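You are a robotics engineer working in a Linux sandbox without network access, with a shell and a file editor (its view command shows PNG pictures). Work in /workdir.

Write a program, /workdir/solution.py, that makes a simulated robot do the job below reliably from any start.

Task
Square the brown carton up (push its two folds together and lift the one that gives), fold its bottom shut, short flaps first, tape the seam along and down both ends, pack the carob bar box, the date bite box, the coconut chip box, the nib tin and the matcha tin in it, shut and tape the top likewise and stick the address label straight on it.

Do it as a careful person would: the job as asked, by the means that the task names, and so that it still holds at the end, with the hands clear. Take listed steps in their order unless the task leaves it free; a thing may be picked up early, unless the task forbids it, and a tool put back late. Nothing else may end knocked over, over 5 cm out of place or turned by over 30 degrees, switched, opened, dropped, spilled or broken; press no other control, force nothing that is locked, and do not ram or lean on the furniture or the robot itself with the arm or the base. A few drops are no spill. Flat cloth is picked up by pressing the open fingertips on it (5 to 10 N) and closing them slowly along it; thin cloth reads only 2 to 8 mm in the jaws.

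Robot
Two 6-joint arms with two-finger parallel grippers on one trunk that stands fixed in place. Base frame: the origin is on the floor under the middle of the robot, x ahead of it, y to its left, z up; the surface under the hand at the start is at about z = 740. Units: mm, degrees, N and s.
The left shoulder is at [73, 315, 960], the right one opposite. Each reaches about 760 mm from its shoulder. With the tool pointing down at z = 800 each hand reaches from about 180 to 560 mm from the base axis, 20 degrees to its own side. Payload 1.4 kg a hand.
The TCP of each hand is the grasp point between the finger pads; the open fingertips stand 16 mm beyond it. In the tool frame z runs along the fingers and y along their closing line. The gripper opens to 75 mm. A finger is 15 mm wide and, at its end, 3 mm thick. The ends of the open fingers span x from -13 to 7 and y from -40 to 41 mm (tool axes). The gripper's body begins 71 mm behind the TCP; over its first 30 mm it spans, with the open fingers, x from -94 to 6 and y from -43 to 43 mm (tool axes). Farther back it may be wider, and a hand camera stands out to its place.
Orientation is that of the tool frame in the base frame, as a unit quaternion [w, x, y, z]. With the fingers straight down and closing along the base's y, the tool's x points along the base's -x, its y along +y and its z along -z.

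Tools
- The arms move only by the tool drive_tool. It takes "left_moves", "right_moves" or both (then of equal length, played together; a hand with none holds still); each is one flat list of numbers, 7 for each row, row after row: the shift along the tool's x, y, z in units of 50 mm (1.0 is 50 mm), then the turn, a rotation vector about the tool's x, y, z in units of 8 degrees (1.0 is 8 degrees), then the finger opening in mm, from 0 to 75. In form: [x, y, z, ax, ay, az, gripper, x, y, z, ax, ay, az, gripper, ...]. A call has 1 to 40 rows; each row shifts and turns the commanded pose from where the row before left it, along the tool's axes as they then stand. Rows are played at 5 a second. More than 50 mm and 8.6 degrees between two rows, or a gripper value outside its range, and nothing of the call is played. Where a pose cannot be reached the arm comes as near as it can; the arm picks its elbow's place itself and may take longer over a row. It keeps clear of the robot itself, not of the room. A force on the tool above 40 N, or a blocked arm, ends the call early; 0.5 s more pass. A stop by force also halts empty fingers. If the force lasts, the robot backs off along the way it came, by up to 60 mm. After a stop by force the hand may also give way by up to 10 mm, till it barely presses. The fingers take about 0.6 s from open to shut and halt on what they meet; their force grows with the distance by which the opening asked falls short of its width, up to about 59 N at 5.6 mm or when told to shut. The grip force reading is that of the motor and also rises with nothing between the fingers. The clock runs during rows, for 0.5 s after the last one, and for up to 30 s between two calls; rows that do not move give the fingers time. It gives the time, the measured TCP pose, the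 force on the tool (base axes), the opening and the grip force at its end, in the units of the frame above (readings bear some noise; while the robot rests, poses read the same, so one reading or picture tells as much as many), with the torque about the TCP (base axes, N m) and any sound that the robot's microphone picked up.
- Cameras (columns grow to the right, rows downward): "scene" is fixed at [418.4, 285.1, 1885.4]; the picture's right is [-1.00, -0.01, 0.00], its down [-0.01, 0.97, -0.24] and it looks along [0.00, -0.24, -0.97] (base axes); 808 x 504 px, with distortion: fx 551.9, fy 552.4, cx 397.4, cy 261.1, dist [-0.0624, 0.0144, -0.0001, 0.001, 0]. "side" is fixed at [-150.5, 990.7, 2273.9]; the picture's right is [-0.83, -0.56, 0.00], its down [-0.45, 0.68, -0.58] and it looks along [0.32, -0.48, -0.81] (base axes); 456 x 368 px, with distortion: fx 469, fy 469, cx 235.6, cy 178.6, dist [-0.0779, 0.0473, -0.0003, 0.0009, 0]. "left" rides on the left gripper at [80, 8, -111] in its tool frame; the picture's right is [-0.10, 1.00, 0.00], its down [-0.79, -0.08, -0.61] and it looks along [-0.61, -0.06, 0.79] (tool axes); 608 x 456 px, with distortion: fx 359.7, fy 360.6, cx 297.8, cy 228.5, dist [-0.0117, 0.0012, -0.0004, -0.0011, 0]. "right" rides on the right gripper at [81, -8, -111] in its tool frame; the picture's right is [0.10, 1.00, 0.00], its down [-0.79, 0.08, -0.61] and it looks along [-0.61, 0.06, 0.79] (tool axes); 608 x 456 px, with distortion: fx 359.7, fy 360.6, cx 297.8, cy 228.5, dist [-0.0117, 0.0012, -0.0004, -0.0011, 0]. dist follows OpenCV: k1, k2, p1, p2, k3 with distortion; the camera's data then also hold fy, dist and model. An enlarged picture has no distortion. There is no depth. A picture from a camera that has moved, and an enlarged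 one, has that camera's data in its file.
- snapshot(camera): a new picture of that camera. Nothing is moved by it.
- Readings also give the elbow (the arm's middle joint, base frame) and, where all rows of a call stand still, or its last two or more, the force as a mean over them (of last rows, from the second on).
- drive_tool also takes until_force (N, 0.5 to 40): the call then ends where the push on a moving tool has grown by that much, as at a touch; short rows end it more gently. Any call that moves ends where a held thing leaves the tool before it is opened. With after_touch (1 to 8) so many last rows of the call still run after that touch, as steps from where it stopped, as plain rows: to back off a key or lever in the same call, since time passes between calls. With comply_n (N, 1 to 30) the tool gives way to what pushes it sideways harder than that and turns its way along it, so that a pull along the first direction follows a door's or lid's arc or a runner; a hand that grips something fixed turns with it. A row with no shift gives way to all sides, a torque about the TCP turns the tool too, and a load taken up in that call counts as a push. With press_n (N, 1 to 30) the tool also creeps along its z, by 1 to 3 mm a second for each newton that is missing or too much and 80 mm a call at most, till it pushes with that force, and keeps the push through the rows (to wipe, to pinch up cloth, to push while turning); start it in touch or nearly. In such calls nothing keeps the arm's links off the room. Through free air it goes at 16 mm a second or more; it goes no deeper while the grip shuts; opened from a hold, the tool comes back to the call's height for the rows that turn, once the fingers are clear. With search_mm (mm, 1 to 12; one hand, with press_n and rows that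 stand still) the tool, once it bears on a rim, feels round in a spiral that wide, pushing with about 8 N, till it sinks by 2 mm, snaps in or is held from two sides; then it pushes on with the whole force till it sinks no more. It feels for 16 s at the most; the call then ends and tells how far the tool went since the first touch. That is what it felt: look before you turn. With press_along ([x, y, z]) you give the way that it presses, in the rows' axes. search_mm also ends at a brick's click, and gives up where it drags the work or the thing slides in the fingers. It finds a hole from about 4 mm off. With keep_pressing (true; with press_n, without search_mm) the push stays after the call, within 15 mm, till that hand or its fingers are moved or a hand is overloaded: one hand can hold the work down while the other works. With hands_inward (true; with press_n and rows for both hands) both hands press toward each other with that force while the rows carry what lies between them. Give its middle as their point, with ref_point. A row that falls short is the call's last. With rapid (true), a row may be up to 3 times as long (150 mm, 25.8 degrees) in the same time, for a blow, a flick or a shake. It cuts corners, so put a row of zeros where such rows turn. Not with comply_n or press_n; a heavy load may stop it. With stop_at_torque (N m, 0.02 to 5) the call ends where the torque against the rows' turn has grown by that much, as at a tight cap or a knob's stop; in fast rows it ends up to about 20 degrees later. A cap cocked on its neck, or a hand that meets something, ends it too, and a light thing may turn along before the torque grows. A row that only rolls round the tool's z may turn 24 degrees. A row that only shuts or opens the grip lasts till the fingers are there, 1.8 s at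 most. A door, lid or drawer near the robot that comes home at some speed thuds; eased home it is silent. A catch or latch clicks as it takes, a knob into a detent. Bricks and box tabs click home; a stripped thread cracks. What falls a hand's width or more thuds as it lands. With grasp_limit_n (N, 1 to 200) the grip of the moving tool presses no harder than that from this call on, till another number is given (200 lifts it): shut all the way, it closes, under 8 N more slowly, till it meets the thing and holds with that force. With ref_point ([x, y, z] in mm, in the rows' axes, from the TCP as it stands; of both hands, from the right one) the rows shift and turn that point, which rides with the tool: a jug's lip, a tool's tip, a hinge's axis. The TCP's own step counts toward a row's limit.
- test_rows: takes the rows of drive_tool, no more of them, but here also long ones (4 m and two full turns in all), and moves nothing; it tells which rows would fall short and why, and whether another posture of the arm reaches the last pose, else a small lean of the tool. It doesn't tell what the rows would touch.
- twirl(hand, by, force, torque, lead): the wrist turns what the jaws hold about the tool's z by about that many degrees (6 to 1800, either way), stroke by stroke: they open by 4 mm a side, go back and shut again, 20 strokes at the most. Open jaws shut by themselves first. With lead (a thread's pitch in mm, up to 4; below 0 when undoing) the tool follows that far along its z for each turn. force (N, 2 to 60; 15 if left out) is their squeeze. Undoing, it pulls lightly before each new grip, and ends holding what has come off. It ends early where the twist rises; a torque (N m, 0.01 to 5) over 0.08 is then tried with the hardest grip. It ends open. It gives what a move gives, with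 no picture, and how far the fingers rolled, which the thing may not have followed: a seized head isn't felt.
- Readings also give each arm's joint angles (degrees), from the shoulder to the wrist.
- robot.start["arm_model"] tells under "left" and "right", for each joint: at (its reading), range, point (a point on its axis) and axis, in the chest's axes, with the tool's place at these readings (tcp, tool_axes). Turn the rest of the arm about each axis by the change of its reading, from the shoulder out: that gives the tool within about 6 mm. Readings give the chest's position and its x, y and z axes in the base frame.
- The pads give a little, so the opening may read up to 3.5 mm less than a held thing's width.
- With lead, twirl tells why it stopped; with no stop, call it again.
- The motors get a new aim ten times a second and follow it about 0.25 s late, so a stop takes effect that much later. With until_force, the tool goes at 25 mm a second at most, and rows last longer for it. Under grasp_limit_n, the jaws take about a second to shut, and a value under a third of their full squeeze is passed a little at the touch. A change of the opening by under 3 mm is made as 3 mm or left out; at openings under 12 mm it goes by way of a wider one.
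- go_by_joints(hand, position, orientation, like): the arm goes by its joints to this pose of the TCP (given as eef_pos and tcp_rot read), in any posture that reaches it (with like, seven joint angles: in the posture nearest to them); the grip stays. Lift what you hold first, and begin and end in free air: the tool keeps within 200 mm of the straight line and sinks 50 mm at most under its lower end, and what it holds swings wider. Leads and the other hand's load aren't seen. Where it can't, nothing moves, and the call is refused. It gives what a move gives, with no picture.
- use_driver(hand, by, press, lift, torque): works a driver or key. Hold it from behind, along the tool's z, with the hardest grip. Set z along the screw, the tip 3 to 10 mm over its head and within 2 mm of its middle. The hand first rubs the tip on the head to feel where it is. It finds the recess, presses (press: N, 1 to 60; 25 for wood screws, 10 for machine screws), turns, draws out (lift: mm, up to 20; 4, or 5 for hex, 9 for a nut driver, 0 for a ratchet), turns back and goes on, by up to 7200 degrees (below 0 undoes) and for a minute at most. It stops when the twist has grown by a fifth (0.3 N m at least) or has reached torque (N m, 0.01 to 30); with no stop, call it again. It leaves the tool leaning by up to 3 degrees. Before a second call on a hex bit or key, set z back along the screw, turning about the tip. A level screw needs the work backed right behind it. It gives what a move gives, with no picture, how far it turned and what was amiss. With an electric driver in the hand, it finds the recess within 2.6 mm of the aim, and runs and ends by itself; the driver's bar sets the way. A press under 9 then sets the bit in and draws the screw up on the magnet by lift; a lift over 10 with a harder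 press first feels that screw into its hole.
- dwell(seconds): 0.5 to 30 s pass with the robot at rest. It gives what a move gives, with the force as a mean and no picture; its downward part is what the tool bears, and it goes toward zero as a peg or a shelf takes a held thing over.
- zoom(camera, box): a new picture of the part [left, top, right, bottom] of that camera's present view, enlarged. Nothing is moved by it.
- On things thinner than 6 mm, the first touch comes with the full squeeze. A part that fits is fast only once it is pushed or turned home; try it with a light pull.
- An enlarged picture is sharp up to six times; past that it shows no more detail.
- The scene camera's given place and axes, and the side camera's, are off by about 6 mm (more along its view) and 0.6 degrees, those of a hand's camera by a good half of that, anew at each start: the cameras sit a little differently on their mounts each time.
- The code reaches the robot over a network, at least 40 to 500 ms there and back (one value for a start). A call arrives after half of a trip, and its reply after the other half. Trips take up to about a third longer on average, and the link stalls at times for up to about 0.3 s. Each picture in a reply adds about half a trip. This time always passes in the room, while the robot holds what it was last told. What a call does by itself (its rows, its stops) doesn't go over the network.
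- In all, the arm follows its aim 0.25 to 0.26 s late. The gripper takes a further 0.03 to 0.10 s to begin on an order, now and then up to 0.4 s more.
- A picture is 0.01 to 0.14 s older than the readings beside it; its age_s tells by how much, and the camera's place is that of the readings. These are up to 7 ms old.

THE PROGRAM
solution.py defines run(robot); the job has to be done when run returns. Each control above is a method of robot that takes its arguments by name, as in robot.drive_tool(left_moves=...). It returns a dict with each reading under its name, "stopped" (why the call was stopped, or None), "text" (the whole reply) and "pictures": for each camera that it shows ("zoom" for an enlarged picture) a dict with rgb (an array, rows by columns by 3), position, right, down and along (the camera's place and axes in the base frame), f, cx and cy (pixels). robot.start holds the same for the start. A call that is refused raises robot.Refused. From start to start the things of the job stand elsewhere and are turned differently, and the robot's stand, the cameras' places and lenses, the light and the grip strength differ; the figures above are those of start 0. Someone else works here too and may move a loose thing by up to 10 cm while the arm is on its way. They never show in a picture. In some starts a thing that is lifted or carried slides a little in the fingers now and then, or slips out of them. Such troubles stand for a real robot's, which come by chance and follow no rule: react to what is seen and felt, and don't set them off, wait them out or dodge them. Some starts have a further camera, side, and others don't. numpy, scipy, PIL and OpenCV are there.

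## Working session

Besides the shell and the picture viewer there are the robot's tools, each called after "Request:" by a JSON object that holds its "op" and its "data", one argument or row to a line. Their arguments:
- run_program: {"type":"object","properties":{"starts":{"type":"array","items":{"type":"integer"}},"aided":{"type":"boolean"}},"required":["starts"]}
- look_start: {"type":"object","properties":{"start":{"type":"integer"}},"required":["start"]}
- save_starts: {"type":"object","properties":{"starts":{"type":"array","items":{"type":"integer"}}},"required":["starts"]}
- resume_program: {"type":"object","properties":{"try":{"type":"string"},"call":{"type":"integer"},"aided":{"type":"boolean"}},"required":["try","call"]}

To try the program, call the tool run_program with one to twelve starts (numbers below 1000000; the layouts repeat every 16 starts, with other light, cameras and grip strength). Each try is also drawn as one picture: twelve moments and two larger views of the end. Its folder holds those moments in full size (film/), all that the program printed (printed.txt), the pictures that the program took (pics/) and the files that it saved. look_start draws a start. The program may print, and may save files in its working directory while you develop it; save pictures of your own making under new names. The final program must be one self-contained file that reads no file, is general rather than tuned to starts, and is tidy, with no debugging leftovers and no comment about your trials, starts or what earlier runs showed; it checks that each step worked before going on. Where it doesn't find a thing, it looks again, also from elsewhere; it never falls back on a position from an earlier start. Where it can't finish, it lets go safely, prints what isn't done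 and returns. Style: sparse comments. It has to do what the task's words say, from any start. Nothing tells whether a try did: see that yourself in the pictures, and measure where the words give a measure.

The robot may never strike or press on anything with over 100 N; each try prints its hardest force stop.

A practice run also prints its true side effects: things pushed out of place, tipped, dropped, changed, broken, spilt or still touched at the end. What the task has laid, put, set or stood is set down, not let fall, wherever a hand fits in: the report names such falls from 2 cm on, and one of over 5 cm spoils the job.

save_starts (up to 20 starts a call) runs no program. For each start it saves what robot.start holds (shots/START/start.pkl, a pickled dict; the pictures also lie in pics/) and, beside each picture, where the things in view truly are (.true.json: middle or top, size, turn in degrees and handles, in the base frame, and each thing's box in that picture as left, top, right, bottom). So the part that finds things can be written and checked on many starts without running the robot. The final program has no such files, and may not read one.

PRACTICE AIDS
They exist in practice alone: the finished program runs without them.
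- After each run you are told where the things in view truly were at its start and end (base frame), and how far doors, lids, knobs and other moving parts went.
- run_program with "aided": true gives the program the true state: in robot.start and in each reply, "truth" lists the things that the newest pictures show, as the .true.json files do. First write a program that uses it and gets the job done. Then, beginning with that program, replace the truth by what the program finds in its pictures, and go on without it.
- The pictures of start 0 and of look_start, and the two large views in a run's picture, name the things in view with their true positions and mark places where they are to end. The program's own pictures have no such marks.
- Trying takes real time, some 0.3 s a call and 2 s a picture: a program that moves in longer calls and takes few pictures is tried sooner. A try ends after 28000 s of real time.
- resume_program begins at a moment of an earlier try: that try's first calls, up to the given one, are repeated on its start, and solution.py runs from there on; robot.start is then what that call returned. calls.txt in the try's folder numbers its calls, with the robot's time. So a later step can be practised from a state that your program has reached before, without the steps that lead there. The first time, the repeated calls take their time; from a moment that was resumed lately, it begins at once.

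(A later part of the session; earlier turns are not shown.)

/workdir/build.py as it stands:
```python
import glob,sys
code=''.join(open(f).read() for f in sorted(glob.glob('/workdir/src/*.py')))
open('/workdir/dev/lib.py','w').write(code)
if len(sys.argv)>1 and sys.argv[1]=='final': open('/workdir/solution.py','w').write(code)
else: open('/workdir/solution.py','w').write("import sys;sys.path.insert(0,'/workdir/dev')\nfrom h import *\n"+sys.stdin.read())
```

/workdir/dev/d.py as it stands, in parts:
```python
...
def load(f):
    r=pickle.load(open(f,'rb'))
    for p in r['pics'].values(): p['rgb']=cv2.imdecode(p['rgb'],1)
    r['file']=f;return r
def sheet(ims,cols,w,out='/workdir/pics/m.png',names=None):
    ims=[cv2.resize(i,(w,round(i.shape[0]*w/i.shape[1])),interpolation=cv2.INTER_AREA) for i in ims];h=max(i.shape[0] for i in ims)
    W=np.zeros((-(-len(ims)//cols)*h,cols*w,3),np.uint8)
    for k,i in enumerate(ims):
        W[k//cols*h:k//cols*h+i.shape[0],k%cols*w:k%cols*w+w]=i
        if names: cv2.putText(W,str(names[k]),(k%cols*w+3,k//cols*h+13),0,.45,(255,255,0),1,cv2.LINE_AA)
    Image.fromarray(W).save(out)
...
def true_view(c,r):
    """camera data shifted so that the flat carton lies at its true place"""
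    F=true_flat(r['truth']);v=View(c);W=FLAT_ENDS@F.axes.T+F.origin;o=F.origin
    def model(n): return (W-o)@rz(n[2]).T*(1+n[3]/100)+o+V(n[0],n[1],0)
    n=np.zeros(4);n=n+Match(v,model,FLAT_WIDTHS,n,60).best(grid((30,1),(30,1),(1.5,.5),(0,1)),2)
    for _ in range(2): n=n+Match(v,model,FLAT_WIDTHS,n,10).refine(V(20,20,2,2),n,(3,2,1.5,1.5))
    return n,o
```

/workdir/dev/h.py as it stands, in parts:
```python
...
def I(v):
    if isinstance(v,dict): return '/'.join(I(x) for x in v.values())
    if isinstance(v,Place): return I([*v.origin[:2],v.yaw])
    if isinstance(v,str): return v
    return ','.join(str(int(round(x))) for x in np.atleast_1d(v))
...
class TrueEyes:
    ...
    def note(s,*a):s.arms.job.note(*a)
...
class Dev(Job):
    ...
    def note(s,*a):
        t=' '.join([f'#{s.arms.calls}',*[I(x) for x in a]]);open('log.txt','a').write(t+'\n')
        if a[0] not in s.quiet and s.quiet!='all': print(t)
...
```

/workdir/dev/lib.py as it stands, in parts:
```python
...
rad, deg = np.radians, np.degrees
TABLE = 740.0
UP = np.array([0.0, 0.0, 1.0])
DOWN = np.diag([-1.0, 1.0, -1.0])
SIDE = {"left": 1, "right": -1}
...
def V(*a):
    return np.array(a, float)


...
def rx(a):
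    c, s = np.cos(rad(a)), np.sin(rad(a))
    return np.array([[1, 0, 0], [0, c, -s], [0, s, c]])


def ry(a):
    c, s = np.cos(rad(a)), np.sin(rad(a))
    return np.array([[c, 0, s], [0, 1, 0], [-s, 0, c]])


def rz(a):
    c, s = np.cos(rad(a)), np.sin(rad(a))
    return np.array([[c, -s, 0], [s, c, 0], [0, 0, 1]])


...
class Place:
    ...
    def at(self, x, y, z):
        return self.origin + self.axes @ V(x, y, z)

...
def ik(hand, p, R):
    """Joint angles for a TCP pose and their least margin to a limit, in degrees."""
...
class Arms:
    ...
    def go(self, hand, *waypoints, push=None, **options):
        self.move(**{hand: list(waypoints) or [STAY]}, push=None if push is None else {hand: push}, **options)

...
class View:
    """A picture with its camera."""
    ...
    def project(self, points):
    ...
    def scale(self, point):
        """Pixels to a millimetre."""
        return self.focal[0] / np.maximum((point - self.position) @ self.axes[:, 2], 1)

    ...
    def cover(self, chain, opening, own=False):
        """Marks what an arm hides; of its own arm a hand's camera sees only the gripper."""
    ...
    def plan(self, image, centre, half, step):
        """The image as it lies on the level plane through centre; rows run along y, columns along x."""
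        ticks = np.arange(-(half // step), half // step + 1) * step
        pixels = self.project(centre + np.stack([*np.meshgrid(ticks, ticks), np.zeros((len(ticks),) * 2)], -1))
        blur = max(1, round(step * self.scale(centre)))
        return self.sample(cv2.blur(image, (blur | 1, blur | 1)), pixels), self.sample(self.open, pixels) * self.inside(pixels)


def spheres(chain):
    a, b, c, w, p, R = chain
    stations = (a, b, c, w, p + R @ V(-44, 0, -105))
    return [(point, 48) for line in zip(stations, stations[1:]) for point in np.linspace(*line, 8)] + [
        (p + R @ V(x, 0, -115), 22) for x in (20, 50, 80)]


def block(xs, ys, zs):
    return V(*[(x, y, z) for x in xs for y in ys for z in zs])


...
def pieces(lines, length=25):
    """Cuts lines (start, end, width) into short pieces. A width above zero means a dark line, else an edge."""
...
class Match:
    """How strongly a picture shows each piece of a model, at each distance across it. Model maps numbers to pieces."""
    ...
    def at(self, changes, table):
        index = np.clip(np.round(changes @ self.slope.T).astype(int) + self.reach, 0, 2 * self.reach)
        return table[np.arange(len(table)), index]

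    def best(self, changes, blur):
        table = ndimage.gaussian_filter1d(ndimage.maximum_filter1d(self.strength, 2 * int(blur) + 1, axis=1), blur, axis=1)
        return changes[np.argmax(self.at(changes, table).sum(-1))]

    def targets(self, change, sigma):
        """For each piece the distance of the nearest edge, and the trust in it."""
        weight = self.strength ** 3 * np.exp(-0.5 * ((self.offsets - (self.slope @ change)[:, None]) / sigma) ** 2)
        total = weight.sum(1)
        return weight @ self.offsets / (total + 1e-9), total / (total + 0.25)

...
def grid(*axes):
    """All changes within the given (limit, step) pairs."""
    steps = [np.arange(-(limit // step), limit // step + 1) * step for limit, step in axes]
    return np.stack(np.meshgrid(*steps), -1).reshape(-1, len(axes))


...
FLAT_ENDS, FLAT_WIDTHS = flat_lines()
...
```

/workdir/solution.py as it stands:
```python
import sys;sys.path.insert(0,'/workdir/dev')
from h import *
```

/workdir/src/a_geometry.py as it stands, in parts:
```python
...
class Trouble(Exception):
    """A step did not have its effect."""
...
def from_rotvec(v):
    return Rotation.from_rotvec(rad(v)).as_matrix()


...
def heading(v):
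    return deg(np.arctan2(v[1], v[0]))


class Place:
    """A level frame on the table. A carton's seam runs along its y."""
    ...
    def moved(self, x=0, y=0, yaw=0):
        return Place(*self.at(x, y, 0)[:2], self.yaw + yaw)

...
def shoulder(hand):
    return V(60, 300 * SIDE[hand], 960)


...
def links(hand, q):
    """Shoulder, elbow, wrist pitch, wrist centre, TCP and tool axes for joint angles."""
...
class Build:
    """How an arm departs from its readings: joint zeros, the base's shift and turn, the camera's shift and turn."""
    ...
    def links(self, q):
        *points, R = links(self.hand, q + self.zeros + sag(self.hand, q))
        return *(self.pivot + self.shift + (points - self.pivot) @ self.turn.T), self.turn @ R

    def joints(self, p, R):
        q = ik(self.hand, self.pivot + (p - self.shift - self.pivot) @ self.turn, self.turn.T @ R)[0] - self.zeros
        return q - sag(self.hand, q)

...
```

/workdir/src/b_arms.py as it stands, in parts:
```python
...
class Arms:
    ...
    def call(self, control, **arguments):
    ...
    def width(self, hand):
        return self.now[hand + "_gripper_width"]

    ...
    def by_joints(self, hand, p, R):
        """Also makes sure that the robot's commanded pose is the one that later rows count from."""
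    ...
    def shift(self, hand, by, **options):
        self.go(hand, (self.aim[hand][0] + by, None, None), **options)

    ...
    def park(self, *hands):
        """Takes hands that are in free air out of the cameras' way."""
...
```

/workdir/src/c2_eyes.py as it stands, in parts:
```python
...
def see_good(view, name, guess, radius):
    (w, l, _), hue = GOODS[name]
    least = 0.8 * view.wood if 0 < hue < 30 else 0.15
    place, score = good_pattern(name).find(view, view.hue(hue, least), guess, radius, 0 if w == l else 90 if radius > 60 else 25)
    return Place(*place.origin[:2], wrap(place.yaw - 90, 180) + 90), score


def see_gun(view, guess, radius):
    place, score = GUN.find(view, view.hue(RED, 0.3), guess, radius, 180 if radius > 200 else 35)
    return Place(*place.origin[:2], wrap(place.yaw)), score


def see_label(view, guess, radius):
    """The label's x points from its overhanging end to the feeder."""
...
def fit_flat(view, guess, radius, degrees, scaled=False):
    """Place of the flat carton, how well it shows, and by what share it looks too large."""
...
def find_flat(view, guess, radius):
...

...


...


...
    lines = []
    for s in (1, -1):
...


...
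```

View /workdir/pics/m.png

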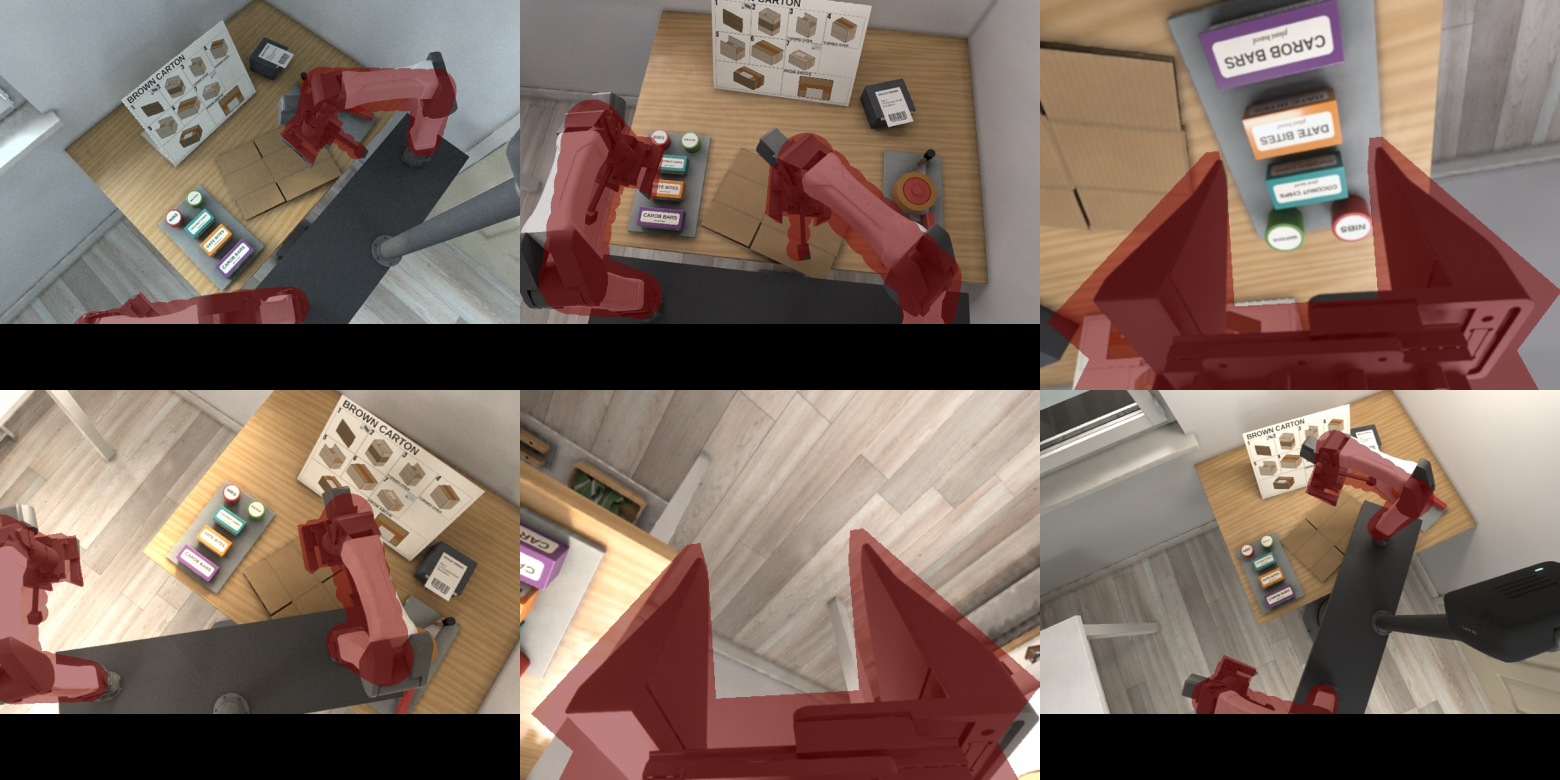

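```bash
cd /workdir && python - <<'E'
s=open('src/c2_eyes.py').read()
s=s.replace("least = 1.15 * view.wood if","least = 0.8 * view.wood if")
s+='''

def outline(face):
    return [(a, b, 0) for a, b in zip(face, np.roll(face, -1, 0))]


def standing(top, shear, angles):
    """Faces and lines of the standing carton; the flaps are the far and near long ones, then the left and right short ones."""
    faces, lines = [], []
    for (out, half, wide, hinge), angle in zip(((V(1, 0, 0), 77, 107, 2), (V(-1, 0, 0), 77, 107, 2),
                                               (V(0, 1, 0), 112, 72, 5.7), (V(0, -1, 0), 112, 72, 5.7)), angles):
        across, foot, edge = np.cross(UP, out), out * (half + 1), out * half + UP * (top - hinge)
        tip = edge + 75 * (np.cos(rad(angle)) * UP - np.sin(rad(angle)) * out)
        wall = V(*[foot + s * (wide + 6) * across + z * UP for s, z in ((-1, top - hinge), (-1, 0), (1, 0), (1, top - hinge))])
        flap = V(edge - wide * across, tip - wide * across, tip + wide * across, edge + wide * across)
        faces += [wall, flap]
        lines += outline(wall)[1:] + outline(flap)[:3]
    skew = V((1, np.sin(rad(shear)), 0), (0, 1, 0), (0, 0, 1))
    ends, widths = pieces(lines)
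    return V(*faces) @ skew, ends @ skew, widths


def lying(angle):
    """Faces and lines of the opened carton that lies on a long wall."""
    rise = 150 * V(0, -np.cos(rad(angle)), np.sin(rad(angle))) + 3.5 * UP
    ring, x = [V(0, 111, 0), V(0, -111, 0), V(0, -111, 0) + rise, V(0, 111, 0) + rise], V(1, 0, 0)
    faces = V(*[(a - 124 * x, a + 124 * x, b + 124 * x, b - 124 * x) for a, b in zip(ring, np.roll(ring, -1, 0))])
    lines = []
    for s in (1, -1):
        lines += [(rise + a, rise + b, width) for a, b, width in (
            (V(126 * s, -107, 0), V(126 * s, 107, 0), 0), (V(50.7 * s, -107, 0), V(50.7 * s, 107, 0), 3),
            (V(-50, 111 * s, 0), V(50, 111 * s, 0), 0), (V(51, 107 * s, 0), V(126, 107 * s, 0), 0),
            (V(-51, 107 * s, 0), V(-126, 107 * s, 0), 0))]
        lines += [(V(-124, 112 * s, 1), V(124, 112 * s, 1), 0), (V(126 * s, -107, 2), V(126 * s, 107, 2), 0)]
        lines += [(V(122 * s, y, 3), V(122 * s, y, -6) + rise, 0) for y in (111, -111)]
    return faces, *pieces(lines)


def unhidden(eye, points, faces):
    ray = eye - points
    ray /= np.linalg.norm(ray, axis=1)[:, None]
    shown = np.ones(len(points), bool)
    for corner, u, _, v in faces:
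        normal = np.cross(u - corner, v - corner)
        distance = (corner - points) @ normal / (ray @ normal + 1e-9)
        hit = (points + distance[:, None] * ray - corner) @ np.linalg.pinv(V(u - corner, v - corner))
        shown &= ~((distance > 8) & np.all((hit > 0) & (hit < 1), 1))
    return shown


class Solid:
    """Fits a carton to a view. Its numbers are x, y and yaw from the guess, then those of its shape."""

    def __init__(self, view, shape, guess, numbers):
        self.view, self.shape, self.guess, self.start = view, shape, guess, np.r_[0, 0, 0, numbers].astype(float)
        self.n, self.scale = self.start.copy(), view.scale(guess.origin + 100 * UP)

    def placed(self, n):
        place = self.guess.moved(*n[:3])
        faces, ends, widths = self.shape(*n[3:])
        return place.origin + faces @ place.axes.T, place.origin + ends @ place.axes.T, widths

    def match(self, n, mm):
        faces, ends, widths = self.placed(n)
        shown = unhidden(self.view.position, ends.mean(1), faces)
        return Match(self.view, lambda m: self.placed(m)[1], widths, n, int(mm * self.scale) + 4, shown)

    def locate(self, radius, degrees):
        changes = grid((radius, 3), (radius, 3), (degrees, 1.5))
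        changes = np.c_[changes, np.zeros((len(changes), len(self.n) - 3))]
        self.n += self.match(self.n, 1.5 * radius + 2.5 * degrees).best(changes, 3 * self.scale)

    def scan(self, i, values):
        """Tries the values for one number, with a slight liking for the expected one."""
        def worth(value):
            match = self.match(np.where(np.arange(len(self.n)) == i, value, self.n), 3)
            moving = np.abs(match.slope[:, i]) > 0
            return match.strength[moving].max(1).sum() / (match.seen[moving].max(1).sum() + 3) - 0.003 * abs(value - self.start[i])

        self.n[i] = max(values, key=worth)

    def refine(self, spread):
        for sigmas in ((3, 2.5, 2), (2, 1.5, 1.5)):
            self.n += self.match(self.n, 8).refine(np.r_[8, 8, 3, spread], 0 * self.n, V(*sigmas) * self.scale)
        return self.guess.moved(*self.n[:3]), self.match(self.n, 3).score()


def fit_tube(view, guess, radius):
    solid = Solid(view, lying, guess, [90])
    solid.locate(radius, 15)
    place, score = solid.refine([4])
    return (place, solid.n[3]), score


def fit_box(view, guess, radius, top, flaps):
    solid = Solid(view, lambda shear, *angles: standing(top, shear, angles), guess, [0, *flaps])
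    solid.locate(radius, 18)
    solid.refine([2, 5, 5, 5, 5])
    for i in range(4, 8):
        solid.scan(i, np.arange(-18, 91, 6))
    solid.locate(6, 3)
    place, score = solid.refine([3, 4, 4, 4, 4])
    return (place, solid.n[3], solid.n[4:]), score


def sight_flat(view, flat):
    """Finds the flat carton in a hand's picture; gives its points, and the picture's lines that they lie on."""
    ends = flat.origin + FLAT_ENDS @ flat.axes.T

    def model(n):
        return view.position + ((ends - view.position) @ view.axes - n[3:]) @ from_rotvec(n[:3]) @ view.axes.T

    n, still = np.zeros(6), (0, 1)
    n += Match(view, model, FLAT_WIDTHS, n, 90).best(grid((11, 0.5), (11, 0.5), (9, 1), still, still, still), 3)
    n += Match(view, model, FLAT_WIDTHS, n, 30).best(grid((1.5, 0.3), (1.5, 0.3), (2, 0.5), still, still, (24, 4)), 2)
    rough = np.r_[n[:3], 0, 0, 0]
    for sigmas in ((6, 5, 4, 4, 3), (4, 3, 2.5, 2, 2), (2, 2, 1.5, 1.5)):
        n += Match(view, model, FLAT_WIDTHS, n, 16).refine(V(3, 3, 3, 15, 15, 15), n - rough, sigmas)
    match = Match(view, model, FLAT_WIDTHS, n, 8)
    offset, trust = match.targets(np.zeros(6), 1.5)
    if match.score() > 0.52 and trust.sum() > 15:
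        return ends.mean(1), match.middle + offset[:, None] * match.normal, match.normal * np.sqrt(trust)[:, None]


def fit_build(hand, sightings):
    """The arm's build that explains the sightings (joints, view, points, pixels, normals), and each one's error in pixels."""
    given = [(view.position, view.axes) for _, view, *_ in sightings]

    def errors(numbers):
        build = Build(hand, numbers)
        for (q, view, points, pixels, normals), camera in zip(sightings, given):
            view.position, view.axes = build.camera(q, *camera)
            yield np.sum((view.project(points) - pixels) * normals, 1)
            view.position, view.axes = camera

    fit = least_squares(lambda x: np.concatenate([*errors(x), 3 * x / Build.SPREAD]), np.zeros(18), loss="soft_l1",
                        f_scale=1.5, x_scale=Build.SPREAD, max_nfev=30)
    return Build(hand, fit.x), V(*[np.linalg.norm(e) / np.linalg.norm(s[4]) for e, s in zip(errors(fit.x), sightings)])


def vantages(hand, target, count):
    """Postures, as different as can be, in which the hand's camera looks at the target."""
    rng, found = np.random.default_rng(0), []
    for yaw, pitch, lean, roll, distance in rng.uniform((-135, -15, -30, -60, 240), (135, 40, 30, 60, 340), (1500, 5)):
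        R = rz(yaw) @ ry(-pitch) @ rx(lean) @ DOWN @ rz(roll)
        p = target - R @ (V(80, 8 * SIDE[hand], -111) + distance * V(-0.39, 0, 0.92))
        q, room = ik(hand, p, R)
        if room > 12 and 865 < p[2] < 970 and 230 < p[0] < 510 and -130 < p[1] * SIDE[hand] < 330 and links(hand, q)[3][2] > 950:
            found.append((p, R, q * V(2, 1, 1, 1, 1, 0.6)))
    chosen = found[:1]
    while len(chosen) < min(count, len(found)):
        chosen.append(max(found, key=lambda a: min(np.linalg.norm(a[2] - b[2]) for b in chosen)))
    return [(p, R, 75) for p, R, q in sorted(chosen, key=lambda a: a[2][5])]


class Room:
    """The bare table, from a view in which the carton still lies flat."""
    CENTRE, HALF, STEP = V(450, -100, TABLE + 3), 700, 3

    def __init__(self, view, flat):
        brown, known = view.plan(view.brown.astype(np.float32), self.CENTRE, self.HALF, self.STEP)
        bare = ((brown > 0.5) & (known > 0.5)).astype(np.uint8)
        carton = cv2.fillConvexPoly(np.zeros_like(bare), cv2.convexHull(self.cells(flat.origin + FLAT_ENDS[:, 0] @ flat.axes.T)), 1)
        carton = cv2.dilate(carton, np.ones((3, 3)))
        parts = ndimage.label(cv2.morphologyEx(bare | carton, cv2.MORPH_OPEN, np.ones((4, 4))))[0]
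        bare = parts == parts[tuple(self.cells(flat.origin)[::-1])]
        wood = cv2.morphologyEx((bare & (carton == 0)).astype(np.uint8), cv2.MORPH_OPEN, np.ones((4, 4)))
        table = cv2.fillConvexPoly(np.zeros_like(carton), cv2.convexHull(cv2.findNonZero(wood)), 1)
        self.inland = (ndimage.distance_transform_edt(table) - ndimage.distance_transform_edt(1 - table)) * self.STEP
        taken = ndimage.binary_opening(~bare & (self.inland > 12) & (known > 0.5), np.ones((5, 5)))
        self.space = (ndimage.distance_transform_edt(~taken) - ndimage.distance_transform_edt(taken)) * self.STEP

    def cells(self, points):
        n = self.HALF // self.STEP
        return np.clip(np.round((points - self.CENTRE)[..., :2] / self.STEP) + n, 0, 2 * n).astype(np.int32)

    def least(self, chart, place, points):
        column, row = self.cells(place.origin + points @ place.axes[:, :2].T).T
        return chart[row, column].min()


def rim(xs, ys):
    corners = V((xs[0], ys[0]), (xs[1], ys[0]), (xs[1], ys[1]), (xs[0], ys[1]))
    return np.vstack([np.linspace(a, b, 16) for a, b, _ in outline(corners)])


class Eyes:
    def __init__(self, arms):
        self.arms = arms
        pictures = arms.robot.start["pictures"]
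        self.fixed = {name: View(pictures[name]) for name in ("scene", "side") if name in pictures}
        self.shift = {name: np.zeros(3) for name in self.fixed}

    def look(self, camera, around=None, radius=0):
        arms, box = self.arms, None
        if around is not None:
            whole = self.fixed[camera]
            centre, half = whole.project(around - self.shift[camera]), radius * whole.scale(around)
            half = np.minimum(half * whole.size / whole.size[1], whole.size / 2)
            centre = np.clip(centre, half, whole.size - half)
            box = [int(v) for v in (*(centre - half), *(centre + half))]
        reply = arms.call("zoom", camera=camera, box=box) if box else arms.call("snapshot", camera=camera)
        view = View(reply["pictures"]["zoom" if box else camera])
        if camera in SIDE:
            view.position, view.axes = arms.build[camera].camera(arms.joints(camera), view.position, view.axes)
        else:
            view.position = view.position + self.shift[camera]
        for h in SIDE:
            view.cover(arms.build[h].links(arms.joints(h)), arms.width(h), own=h == camera)
        return view

    def from_hand(self, target):
        """A view of the target from the nearer hand, held high."""
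        hand = "left" if target[1] > 0 else "right"
        way = target - shoulder(hand)
        p = shoulder(hand) + rz(heading(way)) @ V(300, 0, 70)
        pitch = deg(np.arctan2(np.hypot(*way[:2]) - 230, 1130 - target[2])) - 24
        self.arms.go(hand, (p, rz(heading(way)) @ ry(-np.clip(pitch, 0, 40)) @ DOWN, None), by_joints=True, hold=4)
        view = self.look(hand)
        self.arms.park(hand)
        return view

    def seek(self, what, see, around, size, radius, least):
        """Looks for a thing near where it should be, then farther afield and from elsewhere."""
        views = [lambda: (self.look("scene", around, size + radius), radius), lambda: (self.look("scene", around, size + 150), 130)]
        views += [lambda: (self.look("side", around, size + 150), 130)] * ("side" in self.fixed)
        for take in views + [lambda: (self.from_hand(around), 130)]:
            found, score = see(*take())
            self.arms.job.note(what, score * 100)
            if score > least:
                return found
        raise Trouble(f"the {what} was not found")

    def clear_the_view(self):
        """Chooses resting places from which the arms hide little of the table."""
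        eye = self.fixed["scene"].position
        table = block(np.linspace(220, 640, 8), np.linspace(-570, 420, 16), (TABLE + 30,))
        points = np.vstack([table, block(np.linspace(270, 560, 6), np.linspace(-170, 150, 6), (TABLE + 250,))])
        rays = (points - eye) / np.linalg.norm(points - eye, axis=1)[:, None]
        for h, s in SIDE.items():
            def hidden(pose):
                centres, radii = zip(*spheres(links(h, ik(h, *pose)[0])))
                return (np.linalg.norm(np.cross((centres - eye)[:, None], rays), axis=2) < V(*radii)[:, None] + 15).any(0).sum()

            places = [(a, shoulder(h) + rz(s * a) @ V(r, 0, 60)) for r in (235, 195, 160) for a in (12, 30, 50, 70)]
            poses = [(p, rz(s * a) @ ry(-15) @ DOWN) for a, p in places if p[1] > -445]
            self.arms.rest[h] = min(poses, key=hidden)

    def flat(self, guess, radius=30):
        return self.seek("flat carton", lambda view, r: find_flat(view, guess.moved(y=-40), r), guess.at(0, -75, 10), 190, radius, 0.58)

    def first_flat(self):
        """Finds the carton; its size tells how far off the cameras are, and the scene camera sets the frame for all."""
        guess, score = find_flat(self.look("scene"), Place(420, -60, 0), 330)
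        flat = self.flat(guess if score > 0.58 else Place(420, 0, 0))
        for camera in self.fixed:
            view = self.look(camera, flat.at(0, -75, 10), 230)
            seen, score, excess = fit_flat(view, flat, 45, 2, scaled=True)
            if score > 0.58:
                self.shift[camera] += excess * (seen.origin - view.position) + flat.origin - seen.origin
        return flat

    def calibrate(self, hand, flat):
        """Learns the arm's build from what its camera sees of the flat carton."""
        arms, sightings = self.arms, []
        arms.build[hand] = Build(hand)
        for pose in vantages(hand, flat.at(0, -75, 10), 10):
            arms.go(hand, pose, by_joints=True, speed=45, spin=8, hold=3)
            view = self.look(hand)
            sighting = sight_flat(view, flat)
            if sighting:
                sightings.append((arms.joints(hand), view, *sighting))
        arms.park(hand)
        while len(sightings) >= 6:
            build, errors = fit_build(hand, sightings)
            if errors.max() < 2.5:
                self.arms.job.note("build", hand, len(sightings), errors * 10, build.numbers)
                arms.build[hand] = build
                arms.by_joints(hand, *arms.rest[hand])
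                return True
            del sightings[np.argmax(errors)]
        return False

    def tube(self, guess):
        return self.seek("opened carton", lambda view, r: fit_tube(view, guess, r), guess.at(0, 0, 90), 160, 45, 0.45)

    def box(self, guess, top, flaps):
        """Place of the standing carton, how far it is out of square, and the angles of its flaps."""
        return self.seek("carton", lambda view, r: fit_box(view, guess, r, top, flaps), guess.at(0, 0, 0.7 * top), 145, 42, 0.5)

    def gun(self, guess, radius=40):
        return self.seek("tape gun", lambda view, r: see_gun(view, guess, r), guess.at(0, 0, 50), 150, radius, 0.55)

    def good(self, name, guess, radius=70):
        return self.seek(name, lambda view, r: see_good(view, name, guess, r), guess.at(0, 0, 40), 60, radius, 0.5)

    def label(self, guess, radius=70):
        return self.seek("address label", lambda view, r: see_label(view, guess, r), guess.at(0, 0, 75), 70, radius, 0.6)
'''
open('src/c2_eyes.py','w').write(s)
E
echo | python build.py
cat > dev/t2.py <<'E'
from d import *
import time
def true_box(T):
    class A: job=None
    e=TrueEyes(A);e.snap=lambda *a:T;return e.fit(False)
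ims=[];names=[]
for s in(4,12):
  f=load(glob.glob(f'runs/099_start{s}/look_*flat.pkl')[0]);n,o=true_view(f['pics']['zoom'],f)
  for f in sorted(glob.glob(f'runs/099_start{s}/look_*box.pkl')+glob.glob(f'runs/099_start{s}/look_*tube.pkl'))[:6]:
    r=load(f);v=View(r['pics']['zoom']);v.position=v.position-V(n[0],n[1],0)+n[3]/100*(o-v.position);t0=time.time();T=r['truth']
    c,yaw,R=true_box(T)
    if r['kind']=='tube':
        (p,a),sc=fit_tube(v,r['args'][0],45);so=Solid(v,lying,p,[a]);ex=I(a)
    else:
        g,top,sh,lo=r['args'];fl=[lo,0 if lo==20 else lo,sh,sh];(p,shear,an),sc=fit_box(v,g,42,top,fl);so=Solid(v,lambda s,*a:standing(top,s,a),p,[shear,*an]);ex=I(shear)+' '+I(an)+' true '+' '.join(k[0]+I(t['now']) for k,t in T.items() if 'bottom' in k or k=='left wall')
    print(s,f[-14:-4],I(p.origin[:2]-c[:2]),I(p.yaw-yaw),'%.2f'%sc,ex,'%.1fs'%(time.time()-t0))
    F,E,_=so.placed(so.n);im=v.rgb.copy()
    for e in v.project(E[unhidden(v.position,E.mean(1),F)]): cv2.line(im,*np.round(e).astype(int).tolist(),(0,255,0),1,cv2.LINE_AA)
    ims.append(im[:,130:-130])
sheet(ims,4,390)
E
python dev/t2.py
```

```text
4 _0082_tube 1,-7 1 0.81 93 0.1s
4 k_0095_box 2,-1 -1 0.81 2 6,-1,2,1 true f0 l0 l90 r0 1.0s
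4 k_0136_box -2,-3 0 0.85 -2 0,13,71,57 true f-1 l68 l88 r55 1.0s
4 k_0160_box 0,-2 1 0.85 -2 26,-2,82,94 true f-1 l78 l88 r88 1.0s
4 k_0171_box -1,0 2 0.85 -2 24,-1,84,94 true f-1 l77 l88 b22 1.0s
4 k_0182_box -1,0 1 0.84 -2 23,-1,81,93 true f-1 l78 l88 b21 0.9s
12 _0044_tube 0,-3 0 0.82 91 0.1s
12 k_0057_box 1,-2 0 0.79 1 4,1,3,0 true l0 l90 f1 r0 1.0s
12 k_0089_box 10,-23 0 0.73 2 5,0,-14,18 true l1 l92 f1 r0 0.9s
12 k_0113_box 19,-12 7 0.72 0 15,6,93,91 true l-18 l76 f1 b17 1.0s
12 k_0124_box 15,-14 3 0.72 -3 14,6,93,92 true l-18 l78 f1 r-1 0.9s
12 k_0146_box 32,-35 6 0.64 3 34,16,63,91 true l-18 l67 f1 r-39 0.9s
```

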